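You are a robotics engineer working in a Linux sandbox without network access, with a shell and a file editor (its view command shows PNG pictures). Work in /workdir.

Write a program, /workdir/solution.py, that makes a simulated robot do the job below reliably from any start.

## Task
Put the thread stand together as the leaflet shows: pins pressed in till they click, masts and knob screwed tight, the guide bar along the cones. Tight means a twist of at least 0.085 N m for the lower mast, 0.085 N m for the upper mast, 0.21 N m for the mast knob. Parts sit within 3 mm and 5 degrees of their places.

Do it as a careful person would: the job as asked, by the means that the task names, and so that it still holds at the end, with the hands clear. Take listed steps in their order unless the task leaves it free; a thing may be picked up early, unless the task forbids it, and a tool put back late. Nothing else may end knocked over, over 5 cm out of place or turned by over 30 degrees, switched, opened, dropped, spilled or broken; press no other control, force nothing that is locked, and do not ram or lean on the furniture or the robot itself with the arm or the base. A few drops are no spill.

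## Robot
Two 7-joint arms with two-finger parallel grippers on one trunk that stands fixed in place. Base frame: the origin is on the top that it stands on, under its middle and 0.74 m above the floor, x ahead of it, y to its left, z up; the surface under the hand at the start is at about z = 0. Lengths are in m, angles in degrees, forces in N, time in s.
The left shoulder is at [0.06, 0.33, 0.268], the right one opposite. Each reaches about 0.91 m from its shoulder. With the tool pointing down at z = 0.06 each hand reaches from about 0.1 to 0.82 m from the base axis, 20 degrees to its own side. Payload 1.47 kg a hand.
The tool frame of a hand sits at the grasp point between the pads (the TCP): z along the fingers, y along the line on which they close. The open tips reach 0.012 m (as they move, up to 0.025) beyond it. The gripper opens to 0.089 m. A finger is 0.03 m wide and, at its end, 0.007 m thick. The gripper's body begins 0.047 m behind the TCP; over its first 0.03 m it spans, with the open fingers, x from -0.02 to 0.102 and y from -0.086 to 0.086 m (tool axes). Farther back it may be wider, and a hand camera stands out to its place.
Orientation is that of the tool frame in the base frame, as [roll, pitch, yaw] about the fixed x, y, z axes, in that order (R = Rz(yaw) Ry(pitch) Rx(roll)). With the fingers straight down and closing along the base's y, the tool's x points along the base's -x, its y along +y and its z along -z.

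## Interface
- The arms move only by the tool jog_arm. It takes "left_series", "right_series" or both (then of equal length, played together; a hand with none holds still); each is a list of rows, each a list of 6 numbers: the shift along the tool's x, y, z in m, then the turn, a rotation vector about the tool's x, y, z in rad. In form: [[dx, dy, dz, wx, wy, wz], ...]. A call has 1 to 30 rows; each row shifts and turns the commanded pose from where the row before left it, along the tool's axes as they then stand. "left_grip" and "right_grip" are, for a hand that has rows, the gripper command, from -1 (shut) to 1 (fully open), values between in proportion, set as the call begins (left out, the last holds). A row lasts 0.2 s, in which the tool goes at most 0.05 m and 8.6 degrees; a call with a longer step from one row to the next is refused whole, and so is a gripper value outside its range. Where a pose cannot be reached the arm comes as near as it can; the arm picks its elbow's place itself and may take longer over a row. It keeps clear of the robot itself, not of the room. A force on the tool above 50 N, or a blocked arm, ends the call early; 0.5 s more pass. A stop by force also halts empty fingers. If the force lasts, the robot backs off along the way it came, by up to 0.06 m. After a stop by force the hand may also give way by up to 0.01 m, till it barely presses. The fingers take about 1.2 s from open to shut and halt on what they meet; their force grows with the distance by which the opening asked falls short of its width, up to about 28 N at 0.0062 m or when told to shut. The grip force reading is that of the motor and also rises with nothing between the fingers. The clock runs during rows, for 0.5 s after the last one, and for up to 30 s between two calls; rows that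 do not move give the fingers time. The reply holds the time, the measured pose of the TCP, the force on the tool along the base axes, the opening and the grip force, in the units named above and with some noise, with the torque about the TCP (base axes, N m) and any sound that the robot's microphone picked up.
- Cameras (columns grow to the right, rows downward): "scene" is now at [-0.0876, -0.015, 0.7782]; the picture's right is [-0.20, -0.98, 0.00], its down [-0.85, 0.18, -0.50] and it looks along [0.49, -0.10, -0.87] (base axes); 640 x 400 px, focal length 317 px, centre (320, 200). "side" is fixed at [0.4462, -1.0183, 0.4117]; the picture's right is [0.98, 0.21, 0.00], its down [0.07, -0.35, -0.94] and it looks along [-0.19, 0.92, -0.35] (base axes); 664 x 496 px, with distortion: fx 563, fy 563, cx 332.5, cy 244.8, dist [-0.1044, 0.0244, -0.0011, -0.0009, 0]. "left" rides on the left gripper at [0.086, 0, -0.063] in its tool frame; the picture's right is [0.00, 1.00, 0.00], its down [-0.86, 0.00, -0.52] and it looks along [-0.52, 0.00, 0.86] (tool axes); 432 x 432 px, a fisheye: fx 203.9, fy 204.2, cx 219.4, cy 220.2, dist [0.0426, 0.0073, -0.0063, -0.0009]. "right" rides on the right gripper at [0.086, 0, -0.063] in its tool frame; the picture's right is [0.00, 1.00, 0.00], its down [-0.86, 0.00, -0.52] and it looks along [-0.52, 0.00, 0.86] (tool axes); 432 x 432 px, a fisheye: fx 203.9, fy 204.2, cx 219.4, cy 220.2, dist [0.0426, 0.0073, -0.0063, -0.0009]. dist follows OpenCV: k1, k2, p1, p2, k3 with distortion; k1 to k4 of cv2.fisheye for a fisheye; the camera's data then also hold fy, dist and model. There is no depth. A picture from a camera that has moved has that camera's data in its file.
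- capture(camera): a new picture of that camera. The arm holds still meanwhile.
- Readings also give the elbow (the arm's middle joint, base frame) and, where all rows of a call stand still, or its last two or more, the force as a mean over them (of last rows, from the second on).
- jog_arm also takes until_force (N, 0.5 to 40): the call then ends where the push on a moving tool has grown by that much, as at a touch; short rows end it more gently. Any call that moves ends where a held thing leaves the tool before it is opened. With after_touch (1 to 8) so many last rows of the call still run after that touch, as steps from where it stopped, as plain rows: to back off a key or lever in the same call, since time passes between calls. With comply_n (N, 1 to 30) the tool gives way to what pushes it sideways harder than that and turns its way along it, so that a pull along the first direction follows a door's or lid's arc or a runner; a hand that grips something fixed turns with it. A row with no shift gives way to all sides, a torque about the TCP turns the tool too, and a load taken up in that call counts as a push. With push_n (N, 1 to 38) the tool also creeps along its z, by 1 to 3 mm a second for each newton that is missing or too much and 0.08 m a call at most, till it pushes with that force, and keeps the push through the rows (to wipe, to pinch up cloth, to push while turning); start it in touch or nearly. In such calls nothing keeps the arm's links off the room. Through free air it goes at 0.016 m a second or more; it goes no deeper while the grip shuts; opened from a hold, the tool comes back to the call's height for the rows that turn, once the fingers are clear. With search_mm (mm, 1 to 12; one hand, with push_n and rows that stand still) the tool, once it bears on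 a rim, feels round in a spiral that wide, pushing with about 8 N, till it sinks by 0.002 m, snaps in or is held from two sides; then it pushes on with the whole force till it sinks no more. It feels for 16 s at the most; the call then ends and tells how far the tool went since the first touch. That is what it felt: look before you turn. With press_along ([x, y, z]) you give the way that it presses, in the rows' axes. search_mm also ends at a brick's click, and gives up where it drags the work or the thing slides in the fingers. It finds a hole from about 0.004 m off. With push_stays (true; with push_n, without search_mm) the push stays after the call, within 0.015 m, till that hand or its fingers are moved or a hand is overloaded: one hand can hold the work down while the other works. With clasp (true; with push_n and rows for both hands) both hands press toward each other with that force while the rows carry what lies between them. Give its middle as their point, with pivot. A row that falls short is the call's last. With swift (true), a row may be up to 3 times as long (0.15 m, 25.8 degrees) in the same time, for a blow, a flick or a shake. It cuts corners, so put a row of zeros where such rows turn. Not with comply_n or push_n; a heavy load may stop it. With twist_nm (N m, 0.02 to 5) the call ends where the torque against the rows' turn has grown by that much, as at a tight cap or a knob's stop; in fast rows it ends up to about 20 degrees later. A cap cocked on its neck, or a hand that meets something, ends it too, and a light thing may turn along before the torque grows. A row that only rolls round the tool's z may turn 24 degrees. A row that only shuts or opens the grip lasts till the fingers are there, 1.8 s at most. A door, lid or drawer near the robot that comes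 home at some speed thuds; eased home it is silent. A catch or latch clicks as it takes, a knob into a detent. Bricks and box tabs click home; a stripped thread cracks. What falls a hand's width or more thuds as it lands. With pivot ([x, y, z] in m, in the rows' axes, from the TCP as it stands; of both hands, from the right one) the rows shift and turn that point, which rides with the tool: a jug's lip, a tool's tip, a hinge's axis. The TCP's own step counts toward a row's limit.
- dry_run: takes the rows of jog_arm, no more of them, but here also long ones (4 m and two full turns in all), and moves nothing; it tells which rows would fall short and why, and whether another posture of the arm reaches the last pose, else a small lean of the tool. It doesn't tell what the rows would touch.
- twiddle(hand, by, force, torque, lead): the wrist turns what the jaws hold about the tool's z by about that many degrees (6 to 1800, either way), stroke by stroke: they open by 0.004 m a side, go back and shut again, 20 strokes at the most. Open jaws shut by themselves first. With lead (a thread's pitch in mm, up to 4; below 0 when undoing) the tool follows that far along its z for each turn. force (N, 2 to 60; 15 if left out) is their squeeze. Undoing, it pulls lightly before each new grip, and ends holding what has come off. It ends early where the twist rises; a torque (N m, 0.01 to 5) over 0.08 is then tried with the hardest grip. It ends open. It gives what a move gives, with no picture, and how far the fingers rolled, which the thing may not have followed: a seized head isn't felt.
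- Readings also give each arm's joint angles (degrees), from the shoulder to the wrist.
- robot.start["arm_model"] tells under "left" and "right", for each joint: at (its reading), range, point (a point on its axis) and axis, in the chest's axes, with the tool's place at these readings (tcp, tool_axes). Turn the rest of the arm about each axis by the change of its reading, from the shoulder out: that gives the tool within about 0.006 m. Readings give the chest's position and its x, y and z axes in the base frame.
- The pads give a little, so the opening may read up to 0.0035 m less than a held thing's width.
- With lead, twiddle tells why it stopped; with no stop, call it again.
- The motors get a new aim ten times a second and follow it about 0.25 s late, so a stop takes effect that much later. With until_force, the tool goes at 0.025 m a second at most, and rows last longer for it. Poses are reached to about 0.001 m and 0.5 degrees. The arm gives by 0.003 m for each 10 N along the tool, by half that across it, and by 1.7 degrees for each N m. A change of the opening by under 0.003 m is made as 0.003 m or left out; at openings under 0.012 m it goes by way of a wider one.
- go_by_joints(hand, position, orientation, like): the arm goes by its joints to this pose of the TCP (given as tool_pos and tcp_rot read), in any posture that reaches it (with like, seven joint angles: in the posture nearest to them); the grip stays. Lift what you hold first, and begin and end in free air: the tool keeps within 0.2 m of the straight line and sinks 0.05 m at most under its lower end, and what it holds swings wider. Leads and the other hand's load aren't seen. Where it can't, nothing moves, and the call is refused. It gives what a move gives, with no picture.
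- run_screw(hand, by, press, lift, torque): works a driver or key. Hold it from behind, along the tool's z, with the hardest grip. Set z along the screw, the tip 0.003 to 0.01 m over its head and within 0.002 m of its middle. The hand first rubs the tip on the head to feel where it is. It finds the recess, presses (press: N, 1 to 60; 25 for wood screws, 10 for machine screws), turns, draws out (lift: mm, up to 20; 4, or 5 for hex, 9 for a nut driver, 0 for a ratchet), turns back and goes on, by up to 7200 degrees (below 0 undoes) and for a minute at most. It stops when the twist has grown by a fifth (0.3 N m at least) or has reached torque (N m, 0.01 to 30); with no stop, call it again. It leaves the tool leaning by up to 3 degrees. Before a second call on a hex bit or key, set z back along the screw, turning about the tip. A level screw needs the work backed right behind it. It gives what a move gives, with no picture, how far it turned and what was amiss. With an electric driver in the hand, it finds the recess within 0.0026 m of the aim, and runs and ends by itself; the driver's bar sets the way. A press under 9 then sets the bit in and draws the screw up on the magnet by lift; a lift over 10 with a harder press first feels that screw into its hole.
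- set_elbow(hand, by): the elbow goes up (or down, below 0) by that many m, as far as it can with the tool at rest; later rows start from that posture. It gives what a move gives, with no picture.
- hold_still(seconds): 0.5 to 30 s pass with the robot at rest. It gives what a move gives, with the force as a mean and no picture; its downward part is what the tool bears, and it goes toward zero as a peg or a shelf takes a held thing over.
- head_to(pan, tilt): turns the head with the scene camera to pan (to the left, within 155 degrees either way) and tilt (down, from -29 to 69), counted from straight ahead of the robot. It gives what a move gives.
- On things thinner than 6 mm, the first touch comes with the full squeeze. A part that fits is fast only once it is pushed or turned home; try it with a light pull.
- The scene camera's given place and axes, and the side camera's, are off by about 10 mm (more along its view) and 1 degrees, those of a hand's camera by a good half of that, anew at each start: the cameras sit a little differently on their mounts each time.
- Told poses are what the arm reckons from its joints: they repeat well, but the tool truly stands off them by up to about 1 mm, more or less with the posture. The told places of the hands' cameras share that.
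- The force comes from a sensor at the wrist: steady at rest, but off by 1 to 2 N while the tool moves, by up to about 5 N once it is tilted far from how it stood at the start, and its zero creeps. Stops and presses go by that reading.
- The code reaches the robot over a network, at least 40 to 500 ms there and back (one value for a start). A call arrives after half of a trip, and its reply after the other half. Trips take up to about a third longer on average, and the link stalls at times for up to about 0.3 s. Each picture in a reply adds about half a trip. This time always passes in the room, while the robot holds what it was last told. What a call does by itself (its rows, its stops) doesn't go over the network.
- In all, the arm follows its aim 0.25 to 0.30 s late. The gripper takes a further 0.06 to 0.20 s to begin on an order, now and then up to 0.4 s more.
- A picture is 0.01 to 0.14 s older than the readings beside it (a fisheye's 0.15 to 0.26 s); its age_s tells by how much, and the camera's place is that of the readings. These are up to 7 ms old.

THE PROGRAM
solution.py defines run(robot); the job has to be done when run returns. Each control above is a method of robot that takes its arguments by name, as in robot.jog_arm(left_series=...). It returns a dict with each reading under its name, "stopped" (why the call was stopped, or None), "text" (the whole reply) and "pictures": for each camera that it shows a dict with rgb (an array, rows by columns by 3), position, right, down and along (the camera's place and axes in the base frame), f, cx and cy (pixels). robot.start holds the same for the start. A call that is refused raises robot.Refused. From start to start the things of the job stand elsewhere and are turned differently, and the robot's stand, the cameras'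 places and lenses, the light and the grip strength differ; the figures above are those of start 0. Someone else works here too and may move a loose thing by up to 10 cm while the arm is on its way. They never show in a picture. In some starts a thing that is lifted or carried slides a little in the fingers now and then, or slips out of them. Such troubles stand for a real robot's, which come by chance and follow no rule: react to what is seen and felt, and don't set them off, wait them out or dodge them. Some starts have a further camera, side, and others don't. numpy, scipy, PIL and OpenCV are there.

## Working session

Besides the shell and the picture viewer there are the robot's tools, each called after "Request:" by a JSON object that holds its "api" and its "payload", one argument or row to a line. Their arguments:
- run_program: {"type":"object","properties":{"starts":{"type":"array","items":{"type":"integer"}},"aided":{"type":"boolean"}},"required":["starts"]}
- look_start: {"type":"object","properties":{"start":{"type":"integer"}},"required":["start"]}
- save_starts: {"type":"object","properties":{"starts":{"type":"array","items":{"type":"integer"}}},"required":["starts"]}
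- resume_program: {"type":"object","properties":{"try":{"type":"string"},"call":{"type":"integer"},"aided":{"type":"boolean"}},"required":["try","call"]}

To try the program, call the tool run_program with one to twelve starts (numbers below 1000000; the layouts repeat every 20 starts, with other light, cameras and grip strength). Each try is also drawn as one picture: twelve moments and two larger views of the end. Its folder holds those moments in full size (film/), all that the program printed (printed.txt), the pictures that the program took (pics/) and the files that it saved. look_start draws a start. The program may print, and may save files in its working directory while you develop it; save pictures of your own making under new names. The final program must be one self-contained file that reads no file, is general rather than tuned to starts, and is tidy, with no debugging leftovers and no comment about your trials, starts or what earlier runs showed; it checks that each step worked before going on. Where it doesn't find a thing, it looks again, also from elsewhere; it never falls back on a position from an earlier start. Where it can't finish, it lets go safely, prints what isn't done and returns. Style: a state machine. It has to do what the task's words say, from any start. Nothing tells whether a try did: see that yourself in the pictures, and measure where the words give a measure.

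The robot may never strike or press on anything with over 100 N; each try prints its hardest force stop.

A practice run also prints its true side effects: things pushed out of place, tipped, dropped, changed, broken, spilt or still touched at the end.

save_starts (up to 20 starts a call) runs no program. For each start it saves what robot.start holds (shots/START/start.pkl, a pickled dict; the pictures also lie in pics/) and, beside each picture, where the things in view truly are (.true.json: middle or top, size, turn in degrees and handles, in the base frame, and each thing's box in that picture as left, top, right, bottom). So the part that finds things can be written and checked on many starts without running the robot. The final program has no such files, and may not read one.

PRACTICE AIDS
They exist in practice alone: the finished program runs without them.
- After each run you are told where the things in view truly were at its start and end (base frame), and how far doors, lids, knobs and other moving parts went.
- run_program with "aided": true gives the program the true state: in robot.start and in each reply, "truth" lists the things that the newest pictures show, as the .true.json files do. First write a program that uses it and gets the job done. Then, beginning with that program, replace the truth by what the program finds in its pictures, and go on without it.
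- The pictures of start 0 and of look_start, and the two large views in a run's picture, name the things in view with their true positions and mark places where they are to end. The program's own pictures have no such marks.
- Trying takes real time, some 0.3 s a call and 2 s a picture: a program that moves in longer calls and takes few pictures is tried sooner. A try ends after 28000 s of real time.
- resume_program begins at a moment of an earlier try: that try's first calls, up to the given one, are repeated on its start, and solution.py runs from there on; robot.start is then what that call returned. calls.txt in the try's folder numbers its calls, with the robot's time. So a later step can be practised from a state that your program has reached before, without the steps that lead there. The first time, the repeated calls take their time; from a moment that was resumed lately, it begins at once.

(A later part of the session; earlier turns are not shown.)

Request:
{"api": "run_program", "payload": {
  "starts": [17,20,21,24,28,29,12,15],
  "aided": true
}}

```text
start 17: the program ran to its end; ended at 114 s after 64 calls; force stops 0; side effects: stand lower is still touched; picture: runs/012_start17/film.png
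truly, at the start (base frame, m): thread stand base middle [0.234, 0.044, 0.017], turned -90.0 degrees; cone holder middle [0.224, 0.472, 0.018], turned 91.0 degrees; quilting thread cone middle [0.324, -0.243, 0.058], turned 11.0 degrees; cone holder middle [0.2, 0.314, 0.026], turned -90.0 degrees; quilting thread cone middle [0.35, -0.353, 0.058], turned 37.0 degrees; cone holder middle [0.188, 0.239, 0.026], turned -90.0 degrees; quilting thread cone middle [0.347, -0.155, 0.058], turned -90.0 degrees; stand pincushion middle [0.265, 0.279, 0.027], turned -90.0 degrees; guide bar middle [0.179, -0.246, 0.022], turned -90.0 degrees; cone pin middle [0.331, 0.378, 0.053], turned -90.0 degrees; cone pin middle [0.33, 0.313, 0.053], turned -90.0 degrees; cone pin middle [0.33, 0.248, 0.053], turned -90.0 degrees; lower mast middle [0.249, -0.161, 0.067], turned -90.0 degrees; upper mast middle [0.248, -0.331, 0.06], turned -90.0 degrees; mast knob middle [0.246, -0.273, 0.019], turned 151.0 degrees; thread stand leaflet middle [0.52, 0.121, 0.133], turned -88.0 degrees
truly, at the end (base frame, m): thread stand base middle [0.234, 0.044, 0.017], turned -90.0 degrees; cone holder middle [0.224, 0.472, 0.018], turned 91.0 degrees; quilting thread cone middle [0.324, -0.243, 0.058], turned 12.0 degrees; cone holder middle [0.2, 0.314, 0.026], turned -90.0 degrees; quilting thread cone middle [0.35, -0.353, 0.058], turned 37.0 degrees; cone holder middle [0.188, 0.239, 0.026], turned -90.0 degrees; quilting thread cone middle [0.347, -0.155, 0.058], turned -90.0 degrees; stand pincushion middle [0.265, 0.279, 0.027], turned -90.0 degrees; guide bar middle [0.179, -0.246, 0.022], turned -90.0 degrees; cone pin middle [0.331, 0.378, 0.053], turned -90.0 degrees; cone pin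 middle [0.33, 0.313, 0.053], turned -90.0 degrees; cone pin middle [0.33, 0.248, 0.053], turned -90.0 degrees; lower mast middle [0.234, 0.042, 0.174], turned -69.0 degrees; upper mast middle [0.248, -0.332, 0.06], turned -90.0 degrees; mast knob middle [0.245, -0.274, 0.019], turned 151.0 degrees; thread stand leaflet middle [0.52, 0.121, 0.133], turned -88.0 degrees
92 [-1  0 44] 0; 94 [-1  0 44] 0; 97 [-1 -1 44] 0; 100 [-1 -1 45] 0; 102 [-1  0 45] 0; 105 [-1  0 45] 0; 107 [-1  1 44] 0; 109 [-2  0 45] 0; 112 [-1 -1 46] 0; real 233

start 20: the program ran to its end; ended at 123 s after 64 calls; force stops 0; side effects: stand lower is still touched; picture: runs/012_start20/film.png
truly, at the start (base frame, m): thread stand base middle [0.253, -0.08, 0.017], turned -97.0 degrees; cone holder middle [0.216, 0.298, 0.026], turned 168.0 degrees; quilting thread cone middle [0.348, -0.398, 0.058], turned 82.0 degrees; cone holder middle [0.311, 0.224, 0.026], turned -171.0 degrees; quilting thread cone middle [0.428, -0.514, 0.022], turned 87.0 degrees; cone holder middle [0.389, 0.052, 0.023], turned -25.0 degrees; quilting thread cone middle [0.424, -0.206, 0.022], turned -34.0 degrees; stand pincushion middle [0.254, 0.099, 0.027], turned -133.0 degrees; guide bar middle [0.166, -0.361, 0.022], turned -97.0 degrees; cone pin middle [0.387, 0.242, 0.053], turned -97.0 degrees; cone pin middle [0.379, 0.177, 0.053], turned -97.0 degrees; cone pin middle [0.371, 0.113, 0.053], turned -97.0 degrees; lower mast middle [0.245, -0.285, 0.067], turned -97.0 degrees; upper mast middle [0.225, -0.454, 0.06], turned -97.0 degrees; mast knob middle [0.233, -0.339, 0.019], turned 171.0 degrees; thread stand leaflet middle [0.56, -0.139, 0.133], turned -94.0 degrees
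truly, at the end (base frame, m): thread stand base middle [0.253, -0.08, 0.017], turned -97.0 degrees; cone holder middle [0.216, 0.298, 0.026], turned 168.0 degrees; quilting thread cone middle [0.348, -0.398, 0.058], turned 82.0 degrees; cone holder middle [0.311, 0.224, 0.026], turned -171.0 degrees; quilting thread cone middle [0.428, -0.514, 0.022], turned 87.0 degrees; cone holder middle [0.389, 0.052, 0.023], turned -25.0 degrees; quilting thread cone middle [0.424, -0.206, 0.022], turned -34.0 degrees; stand pincushion middle [0.254, 0.099, 0.027], turned -133.0 degrees; guide bar middle [0.166, -0.361, 0.022], turned -97.0 degrees; cone pin middle [0.387, 0.242, 0.053], turned -97.0 degrees; cone pin middle [0.379, 0.177, 0.053], turned -97.0 degrees; cone pin middle [0.371, 0.113, 0.053], turned -97.0 degrees; lower mast middle [0.253, -0.08, 0.199], turned -58.0 degrees; upper mast middle [0.225, -0.454, 0.06], turned -97.0 degrees; mast knob middle [0.233, -0.339, 0.019], turned 171.0 degrees; thread stand leaflet middle [0.56, -0.139, 0.133], turned -94.0 degrees
97 [ 0  0 21] 1; 100 [ 0  0 21] 0; 102 [ 0  0 21] 0; 105 [ 0  0 20] 0; 108 [ 0  0 21] 0; 111 [-1  0 21] 1; 114 [ 0 -1 20] 0; 117 [-1  0 21] 0; 120 [ 0  0 21] 0; real 244

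start 21: the program ran to its end; ended at 131 s after 63 calls; force stops 0; side effects: stand lower is still touched; picture: runs/012_start21/film.png
truly, at the start (base frame, m): thread stand base middle [0.237, -0.134, 0.017], turned -98.0 degrees; cone holder middle [0.274, 0.211, 0.026], turned -139.0 degrees; quilting thread cone middle [0.432, -0.487, 0.022], turned -112.0 degrees; cone holder middle [0.238, 0.138, 0.026], turned -98.0 degrees; quilting thread cone middle [0.268, -0.516, 0.058], turned -122.0 degrees; cone holder middle [0.216, 0.065, 0.026], turned -98.0 degrees; quilting thread cone middle [0.403, -0.358, 0.043], turned 131.0 degrees; stand pincushion middle [0.411, 0.009, 0.023], turned 100.0 degrees; guide bar middle [0.147, -0.415, 0.022], turned -98.0 degrees; cone pin middle [0.376, 0.185, 0.053], turned -98.0 degrees; cone pin middle [0.367, 0.121, 0.053], turned -98.0 degrees; cone pin middle [0.359, 0.057, 0.053], turned -98.0 degrees; lower mast middle [0.227, -0.34, 0.067], turned -98.0 degrees; upper mast middle [0.205, -0.508, 0.06], turned -98.0 degrees; mast knob middle [0.214, -0.424, 0.019], turned -98.0 degrees; thread stand leaflet middle [0.545, -0.175, 0.133], turned -97.0 degrees
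truly, at the end (base frame, m): thread stand base middle [0.237, -0.134, 0.017], turned -98.0 degrees; cone holder middle [0.274, 0.211, 0.026], turned -139.0 degrees; quilting thread cone middle [0.432, -0.487, 0.022], turned -112.0 degrees; cone holder middle [0.238, 0.138, 0.026], turned -98.0 degrees; quilting thread cone middle [0.268, -0.516, 0.058], turned -122.0 degrees; cone holder middle [0.216, 0.065, 0.026], turned -98.0 degrees; quilting thread cone middle [0.403, -0.358, 0.043], turned 130.0 degrees; stand pincushion middle [0.411, 0.009, 0.023], turned 100.0 degrees; guide bar middle [0.147, -0.415, 0.022], turned -98.0 degrees; cone pin middle [0.376, 0.185, 0.053], turned -98.0 degrees; cone pin middle [0.367, 0.121, 0.053], turned -98.0 degrees; cone pin middle [0.359, 0.057, 0.053], turned -98.0 degrees; lower mast middle [0.238, -0.134, 0.199], turned -46.0 degrees; upper mast middle [0.205, -0.508, 0.06], turned -98.0 degrees; mast knob middle [0.214, -0.424, 0.019], turned -98.0 degrees; thread stand leaflet middle [0.545, -0.175, 0.133], turned -97.0 degrees
104 [ 0  0 22] 1; 107 [ 0  0 21] 0; 110 [ 0  0 20] 0; 113 [-1  0 21] 0; 116 [ 0  0 22] 0; 119 [ 0 -1 21] 1; 122 [ 0 -1 21] 0; 125 [-1  0 21] 0; 128 [ 0  1 22] 0; real 258

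start 24: the program ran to its end; ended at 118 s after 64 calls; force stops 0; side effects: stand lower is still touched; picture: runs/012_start24/film.png
truly, at the start (base frame, m): thread stand base middle [0.257, -0.081, 0.017], turned -86.0 degrees; cone holder middle [0.197, 0.315, 0.022], turned 12.0 degrees; quilting thread cone middle [0.507, -0.361, 0.022], turned -100.0 degrees; cone holder middle [0.222, 0.189, 0.026], turned -80.0 degrees; quilting thread cone middle [0.368, -0.473, 0.058], turned -48.0 degrees; cone holder middle [0.224, 0.113, 0.026], turned -80.0 degrees; quilting thread cone middle [0.341, -0.37, 0.058], turned -45.0 degrees; stand pincushion middle [0.286, 0.181, 0.027], turned 91.0 degrees; guide bar middle [0.223, -0.374, 0.022], turned -86.0 degrees; cone pin middle [0.338, 0.276, 0.053], turned -80.0 degrees; cone pin middle [0.35, 0.212, 0.053], turned -80.0 degrees; cone pin middle [0.362, 0.148, 0.053], turned -80.0 degrees; lower mast middle [0.287, -0.284, 0.067], turned -86.0 degrees; upper mast middle [0.298, -0.454, 0.06], turned -86.0 degrees; mast knob middle [0.301, -0.514, 0.014], turned -148.0 degrees; thread stand leaflet middle [0.538, -0.03, 0.133], turned -87.0 degrees
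truly, at the end (base frame, m): thread stand base middle [0.257, -0.081, 0.017], turned -86.0 degrees; cone holder middle [0.197, 0.315, 0.022], turned 12.0 degrees; quilting thread cone middle [0.507, -0.361, 0.022], turned -100.0 degrees; cone holder middle [0.222, 0.189, 0.026], turned -80.0 degrees; quilting thread cone middle [0.368, -0.473, 0.058], turned -48.0 degrees; cone holder middle [0.224, 0.113, 0.026], turned -80.0 degrees; quilting thread cone middle [0.341, -0.37, 0.058], turned -45.0 degrees; stand pincushion middle [0.286, 0.181, 0.027], turned 91.0 degrees; guide bar middle [0.223, -0.374, 0.022], turned -86.0 degrees; cone pin middle [0.338, 0.276, 0.053], turned -80.0 degrees; cone pin middle [0.35, 0.212, 0.053], turned -80.0 degrees; cone pin middle [0.362, 0.148, 0.053], turned -80.0 degrees; lower mast middle [0.256, -0.08, 0.198], turned -41.0 degrees; upper mast middle [0.298, -0.454, 0.06], turned -86.0 degrees; mast knob middle [0.301, -0.514, 0.014], turned -148.0 degrees; thread stand leaflet middle [0.538, -0.03, 0.133], turned -87.0 degrees
97 [ 0  0 21] 0; 99 [-1  0 20] 1; 101 [ 0  0 21] 0; 104 [ 0 -1 20] 0; 106 [ 1  0 21] 0; 108 [-1  0 21] 0; 111 [ 0  0 20] 0; 113 [ 0  0 21] 0; 116 [ 0  0 20] 0; real 241

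start 28: the program ran to its end; ended at 109 s after 62 calls; force stops 0; side effects: stand lower is still touched; picture: runs/012_start28/film.png
truly, at the start (base frame, m): thread stand base middle [0.279, -0.146, 0.017], turned -56.0 degrees; cone holder middle [-0.076, 0.08, 0.018], turned 149.0 degrees; quilting thread cone middle [0.641, -0.251, 0.022], turned -66.0 degrees; cone holder middle [0.098, 0.057, 0.026], turned -56.0 degrees; quilting thread cone middle [0.649, -0.489, 0.022], turned 25.0 degrees; cone holder middle [0.131, -0.012, 0.026], turned -56.0 degrees; quilting thread cone middle [0.486, -0.245, 0.058], turned -56.0 degrees; stand pincushion middle [0.18, 0.034, 0.027], turned -97.0 degrees; guide bar middle [0.399, -0.416, 0.022], turned -56.0 degrees; cone pin middle [0.169, 0.184, 0.053], turned -56.0 degrees; cone pin middle [0.206, 0.13, 0.053], turned -56.0 degrees; cone pin middle [0.242, 0.077, 0.053], turned -56.0 degrees; lower mast middle [0.409, -0.306, 0.067], turned -56.0 degrees; upper mast middle [0.505, -0.446, 0.06], turned -56.0 degrees; mast knob middle [0.455, -0.377, 0.019], turned -56.0 degrees; thread stand leaflet middle [0.499, 0.031, 0.133], turned -59.0 degrees
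truly, at the end (base frame, m): thread stand base middle [0.279, -0.146, 0.017], turned -56.0 degrees; cone holder middle [-0.076, 0.08, 0.018], turned 149.0 degrees; quilting thread cone middle [0.641, -0.251, 0.022], turned -66.0 degrees; cone holder middle [0.098, 0.057, 0.026], turned -56.0 degrees; quilting thread cone middle [0.649, -0.489, 0.022], turned 25.0 degrees; cone holder middle [0.131, -0.012, 0.026], turned -56.0 degrees; quilting thread cone middle [0.485, -0.245, 0.058], turned -56.0 degrees; stand pincushion middle [0.18, 0.034, 0.027], turned -97.0 degrees; guide bar middle [0.399, -0.416, 0.022], turned -56.0 degrees; cone pin middle [0.169, 0.184, 0.053], turned -56.0 degrees; cone pin middle [0.206, 0.13, 0.053], turned -56.0 degrees; cone pin middle [0.242, 0.077, 0.053], turned -56.0 degrees; lower mast middle [0.278, -0.144, 0.198], turned -20.0 degrees; upper mast middle [0.504, -0.446, 0.06], turned -56.0 degrees; mast knob middle [0.455, -0.377, 0.019], turned -56.0 degrees; thread stand leaflet middle [0.499, 0.031, 0.133], turned -59.0 degrees
88 [ 0  0 21] 0; 90 [ 1  0 21] 0; 92 [ 1 -1 20] 0; 94 [ 0  0 21] 0; 97 [ 1  0 21] 0; 99 [ 0 -1 21] 0; 102 [ 1 -1 21] 0; 105 [ 0  0 20] 0; 107 [ 0 -1 21] 0; real 220

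start 29: the program ran to its end; ended at 111 s after 64 calls; force stops 0; side effects: stand lower is still touched; picture: runs/012_start29/film.png
truly, at the start (base frame, m): thread stand base middle [0.25, 0.034, 0.017], turned -84.0 degrees; cone holder middle [0.041, 0.431, 0.018], turned -82.0 degrees; quilting thread cone middle [0.396, -0.242, 0.058], turned -84.0 degrees; cone holder middle [0.221, 0.335, 0.026], turned 21.0 degrees; quilting thread cone middle [0.398, -0.445, 0.022], turned 8.0 degrees; cone holder middle [0.181, 0.223, 0.026], turned -84.0 degrees; quilting thread cone middle [0.386, -0.15, 0.058], turned -84.0 degrees; stand pincushion middle [0.255, 0.237, 0.027], turned -64.0 degrees; guide bar middle [0.229, -0.26, 0.022], turned -84.0 degrees; cone pin middle [0.307, 0.377, 0.053], turned -84.0 degrees; cone pin middle [0.314, 0.313, 0.053], turned -84.0 degrees; cone pin middle [0.321, 0.248, 0.053], turned -84.0 degrees; lower mast middle [0.289, -0.168, 0.067], turned -84.0 degrees; upper mast middle [0.308, -0.337, 0.06], turned -84.0 degrees; mast knob middle [0.28, -0.424, 0.011], turned -3.0 degrees; thread stand leaflet middle [0.507, 0.135, 0.133], turned -85.0 degrees
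truly, at the end (base frame, m): thread stand base middle [0.25, 0.034, 0.017], turned -84.0 degrees; cone holder middle [0.041, 0.431, 0.018], turned -82.0 degrees; quilting thread cone middle [0.396, -0.242, 0.058], turned -84.0 degrees; cone holder middle [0.221, 0.335, 0.026], turned 21.0 degrees; quilting thread cone middle [0.398, -0.445, 0.022], turned 8.0 degrees; cone holder middle [0.181, 0.223, 0.026], turned -84.0 degrees; quilting thread cone middle [0.386, -0.15, 0.058], turned -84.0 degrees; stand pincushion middle [0.255, 0.237, 0.027], turned -64.0 degrees; guide bar middle [0.229, -0.26, 0.022], turned -84.0 degrees; cone pin middle [0.307, 0.377, 0.053], turned -84.0 degrees; cone pin middle [0.314, 0.313, 0.053], turned -84.0 degrees; cone pin middle [0.321, 0.248, 0.053], turned -84.0 degrees; lower mast middle [0.25, 0.035, 0.2], turned -56.0 degrees; upper mast middle [0.308, -0.337, 0.06], turned -84.0 degrees; mast knob middle [0.28, -0.424, 0.011], turned -3.0 degrees; thread stand leaflet middle [0.507, 0.135, 0.133], turned -85.0 degrees
91 [ 1  0 20] 1; 94 [ 0  0 20] 0; 96 [ 1 -1 21] 1; 98 [ 1  0 20] 0; 100 [ 0  1 20] 0; 103 [ 0  0 20] 0; 106 [ 0  0 21] 0; 107 [ 0  0 20] 1; 109 [ 1  0 20] 0; real 219

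start 12: the program ran to its end; ended at 114 s after 62 calls; force stops 0; side effects: stand lower is still touched; picture: runs/012_start12/film.png
truly, at the start (base frame, m): thread stand base middle [0.285, -0.159, 0.017], turned -93.0 degrees; cone holder middle [0.11, 0.233, 0.018], turned -75.0 degrees; quilting thread cone middle [0.463, -0.46, 0.05], turned 109.0 degrees; cone holder middle [0.334, 0.186, 0.026], turned 170.0 degrees; quilting thread cone middle [0.371, -0.654, 0.022], turned 7.0 degrees; cone holder middle [0.307, 0.014, 0.026], turned 172.0 degrees; quilting thread cone middle [0.416, -0.369, 0.058], turned 177.0 degrees; stand pincushion middle [0.444, 0.014, 0.023], turned -48.0 degrees; guide bar middle [0.217, -0.445, 0.022], turned -93.0 degrees; cone pin middle [0.397, 0.171, 0.053], turned -93.0 degrees; cone pin middle [0.394, 0.106, 0.053], turned -93.0 degrees; cone pin middle [0.391, 0.041, 0.053], turned -93.0 degrees; lower mast middle [0.291, -0.364, 0.067], turned -93.0 degrees; upper mast middle [0.282, -0.534, 0.06], turned -93.0 degrees; mast knob middle [0.277, -0.609, 0.011], turned 118.0 degrees; thread stand leaflet middle [0.595, -0.165, 0.133], turned -93.0 degrees
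truly, at the end (base frame, m): thread stand base middle [0.285, -0.159, 0.017], turned -93.0 degrees; cone holder middle [0.11, 0.233, 0.018], turned -75.0 degrees; quilting thread cone middle [0.463, -0.46, 0.05], turned 109.0 degrees; cone holder middle [0.334, 0.186, 0.026], turned 170.0 degrees; quilting thread cone middle [0.371, -0.654, 0.022], turned 7.0 degrees; cone holder middle [0.307, 0.014, 0.026], turned 172.0 degrees; quilting thread cone middle [0.416, -0.369, 0.058], turned 177.0 degrees; stand pincushion middle [0.444, 0.014, 0.023], turned -48.0 degrees; guide bar middle [0.217, -0.445, 0.022], turned -93.0 degrees; cone pin middle [0.397, 0.171, 0.053], turned -93.0 degrees; cone pin middle [0.394, 0.106, 0.053], turned -93.0 degrees; cone pin middle [0.391, 0.041, 0.053], turned -93.0 degrees; lower mast middle [0.286, -0.158, 0.199], turned -48.0 degrees; upper mast middle [0.282, -0.534, 0.06], turned -93.0 degrees; mast knob middle [0.277, -0.609, 0.011], turned 118.0 degrees; thread stand leaflet middle [0.595, -0.165, 0.133], turned -93.0 degrees
88 [ 0  0 21] 0; 91 [ 0  0 21] 0; 94 [ 0  0 22] 0; 96 [-1  0 22] 0; 99 [-1  0 22] 0; 102 [ 0  0 22] 0; 106 [-1  0 22] 0; 109 [ 0  0 22] 0; 112 [-1  0 21] 0; real 234

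start 15: the program ran to its end; ended at 104 s after 53 calls; force stops 0; side effects: none; picture: runs/012_start15/film.png
truly, at the start (base frame, m): thread stand base middle [0.29, -0.187, 0.017], turned -81.0 degrees; cone holder middle [0.159, 0.228, 0.018], turned 83.0 degrees; quilting thread cone middle [0.45, -0.455, 0.058], turned -81.0 degrees; cone holder middle [0.245, 0.149, 0.026], turned -83.0 degrees; quilting thread cone middle [0.489, -0.654, 0.022], turned 1.0 degrees; cone holder middle [0.295, 0.03, 0.026], turned -61.0 degrees; quilting thread cone middle [0.435, -0.364, 0.058], turned -81.0 degrees; stand pincushion middle [0.387, 0.165, 0.023], turned -120.0 degrees; guide bar middle [0.284, -0.482, 0.022], turned -81.0 degrees; cone pin middle [0.33, 0.159, 0.053], turned -81.0 degrees; cone pin middle [0.341, 0.095, 0.053], turned -81.0 degrees; cone pin middle [0.351, 0.031, 0.053], turned -81.0 degrees; lower mast middle [0.34, -0.387, 0.067], turned -81.0 degrees; upper mast middle [0.367, -0.554, 0.06], turned -81.0 degrees; mast knob middle [0.332, -0.465, 0.019], turned -148.0 degrees; cone board middle [0.371, -0.468, 0.011], turned -81.0 degrees
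truly, at the end (base frame, m): thread stand base middle [0.29, -0.187, 0.017], turned -81.0 degrees; cone holder middle [0.159, 0.228, 0.018], turned 83.0 degrees; quilting thread cone middle [0.45, -0.455, 0.058], turned -81.0 degrees; cone holder middle [0.245, 0.149, 0.026], turned -83.0 degrees; quilting thread cone middle [0.489, -0.654, 0.022], turned 1.0 degrees; cone holder middle [0.295, 0.03, 0.026], turned -61.0 degrees; quilting thread cone middle [0.435, -0.364, 0.058], turned -81.0 degrees; stand pincushion middle [0.387, 0.165, 0.023], turned -120.0 degrees; guide bar middle [0.284, -0.482, 0.022], turned -81.0 degrees; cone pin middle [0.33, 0.159, 0.053], turned -81.0 degrees; cone pin middle [0.341, 0.095, 0.053], turned -81.0 degrees; cone pin middle [0.351, 0.031, 0.053], turned -81.0 degrees; lower mast middle [0.311, -0.279, 0.079], turned -54.0 degrees; upper mast middle [0.367, -0.554, 0.06], turned -81.0 degrees; mast knob middle [0.332, -0.465, 0.019], turned -148.0 degrees; cone board middle [0.371, -0.467, 0.011], turned -81.0 degrees
94 [ 1 -1 20] 1; 96 [ 1  0 20] 0; 100 [ 1 -1 20] 0; 102 [ 1 -1 19] 0; stopped stopped in row 5 (right hand): the held thing left the tool; the commanded pose is now the measured one
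104 [ 62 -32 141] 0; real 202
```

```bash
cd /workdir
python3 - <<'E'
import pickle,cv2,numpy as np
rows=[]
for s in (20,21,24,28):
    P=pickle.load(open(f'runs/012_start{s}/pics.pkl','rb'))
    rows.append(np.hstack([P[i]['rgb'][:330] for i in (1,5,13)]+[P[19]['rgb'][:330,66:366]]))
cv2.imwrite('pics/m.png',np.vstack(rows)[...,::-1])
E
```

```text
(no output)
```

View /workdir/pics/m.png

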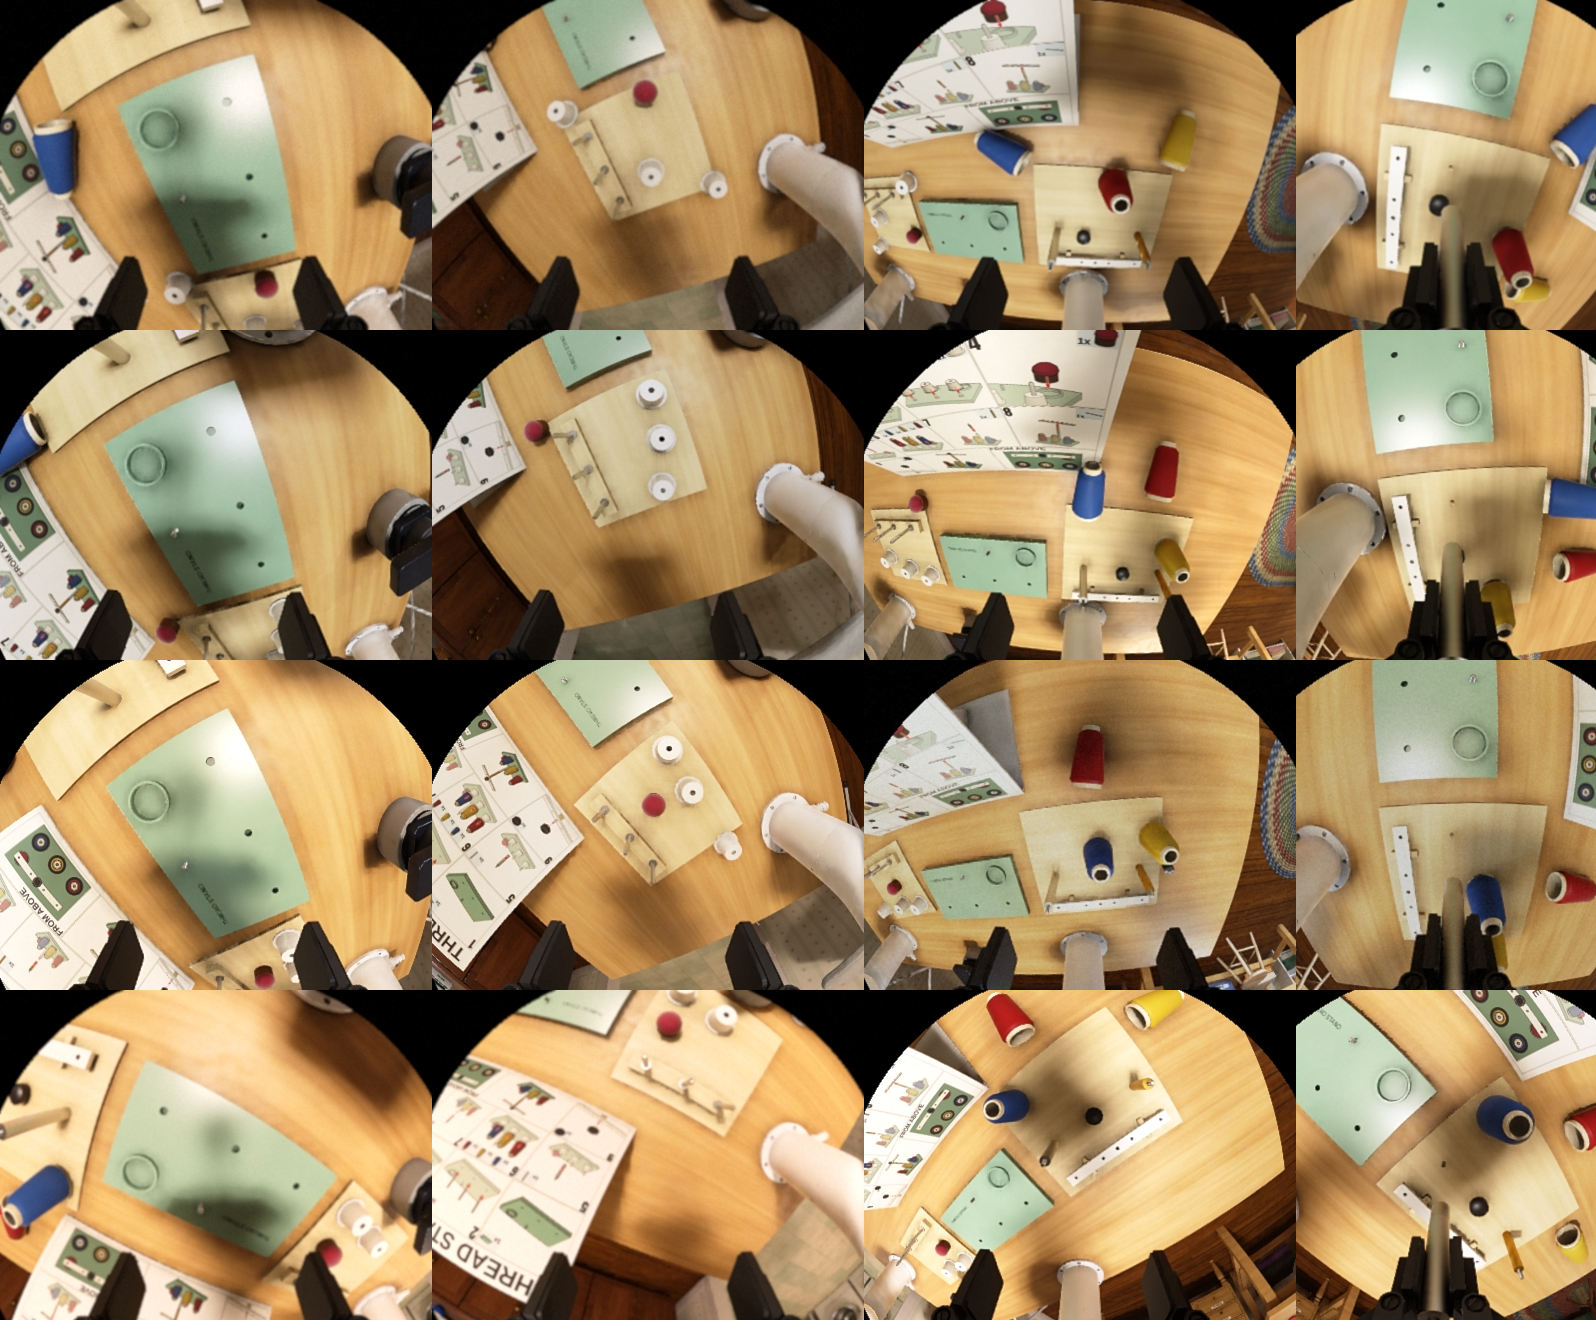

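```bash
cd /workdir && ls -la . src dev runs | head -100
```

```text
.:
total 52
drwxr-xr-x  9 agent agent 4096 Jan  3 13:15 .
drwxr-xr-x 22 root  root  4096 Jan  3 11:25 ..
drwxr-xr-x  2 agent agent 4096 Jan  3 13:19 __pycache__
drwxr-xr-x  2 agent agent 4096 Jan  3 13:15 dev
drwxr-xr-x  2 agent agent 4096 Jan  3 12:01 pics
drwxr-xr-x 25 agent agent 4096 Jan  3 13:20 runs
drwxr-xr-x 22 agent agent 4096 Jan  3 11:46 shots
-rw-r--r--  1 agent agent 4801 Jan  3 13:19 solution.py
drwxr-xr-x  2 agent agent 4096 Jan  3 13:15 src
drwxr-xr-x  3 agent agent 4096 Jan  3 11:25 start0

dev:
total 28
drwxr-xr-x 2 agent agent 4096 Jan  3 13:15 .
drwxr-xr-x 9 agent agent 4096 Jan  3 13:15 ..
-rw-r--r-- 1 agent agent 2186 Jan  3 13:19 arm0.py
-rwxr-xr-x 1 agent agent  254 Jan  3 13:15 build.sh
-rw-r--r-- 1 agent agent  667 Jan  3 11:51 cam.py
-rw-r--r-- 1 agent agent 2008 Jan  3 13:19 exp_collect.py
-rw-r--r-- 1 agent agent 3120 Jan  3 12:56 lib0.py

runs:
total 100
drwxr-xr-x 25 agent agent 4096 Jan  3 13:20 .
drwxr-xr-x  9 agent agent 4096 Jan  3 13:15 ..
drwxr-xr-x  3 agent agent 4096 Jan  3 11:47 002_start16
drwxr-xr-x  4 agent agent 4096 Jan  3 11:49 003_start0
drwxr-xr-x  4 agent agent 4096 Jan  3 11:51 004_start17
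drwxr-xr-x  4 agent agent 4096 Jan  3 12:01 005_start17
drwxr-xr-x  4 agent agent 4096 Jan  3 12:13 006_start17
drwxr-xr-x  4 agent agent 4096 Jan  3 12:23 007_start9
drwxr-xr-x  4 agent agent 4096 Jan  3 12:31 008_start17
drwxr-xr-x  4 agent agent 4096 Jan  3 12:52 009_start17
drwxr-xr-x  4 agent agent 4096 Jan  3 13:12 010_start17
drwxr-xr-x  4 agent agent 4096 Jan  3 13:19 011_start0
drwxr-xr-x  4 agent agent 4096 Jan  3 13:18 011_start1
drwxr-xr-x  4 agent agent 4096 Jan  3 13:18 011_start37
drwxr-xr-x  4 agent agent 4096 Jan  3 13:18 011_start4
drwxr-xr-x  4 agent agent 4096 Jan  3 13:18 011_start8
drwxr-xr-x  4 agent agent 4096 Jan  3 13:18 011_start9
drwxr-xr-x  4 agent agent 4096 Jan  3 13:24 012_start12
drwxr-xr-x  4 agent agent 4096 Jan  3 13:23 012_start15
drwxr-xr-x  4 agent agent 4096 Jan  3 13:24 012_start17
drwxr-xr-x  4 agent agent 4096 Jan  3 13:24 012_start20
drwxr-xr-x  4 agent agent 4096 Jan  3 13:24 012_start21
drwxr-xr-x  4 agent agent 4096 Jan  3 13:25 012_start24
drwxr-xr-x  4 agent agent 4096 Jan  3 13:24 012_start28
drwxr-xr-x  4 agent agent 4096 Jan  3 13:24 012_start29

src:
total 16
drwxr-xr-x 2 agent agent 4096 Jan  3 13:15 .
drwxr-xr-x 9 agent agent 4096 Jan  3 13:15 ..
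-rw-r--r-- 1 agent agent  611 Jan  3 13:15 00_head.py
-rw-r--r-- 1 agent agent 2178 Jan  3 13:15 10_geometry.py
```

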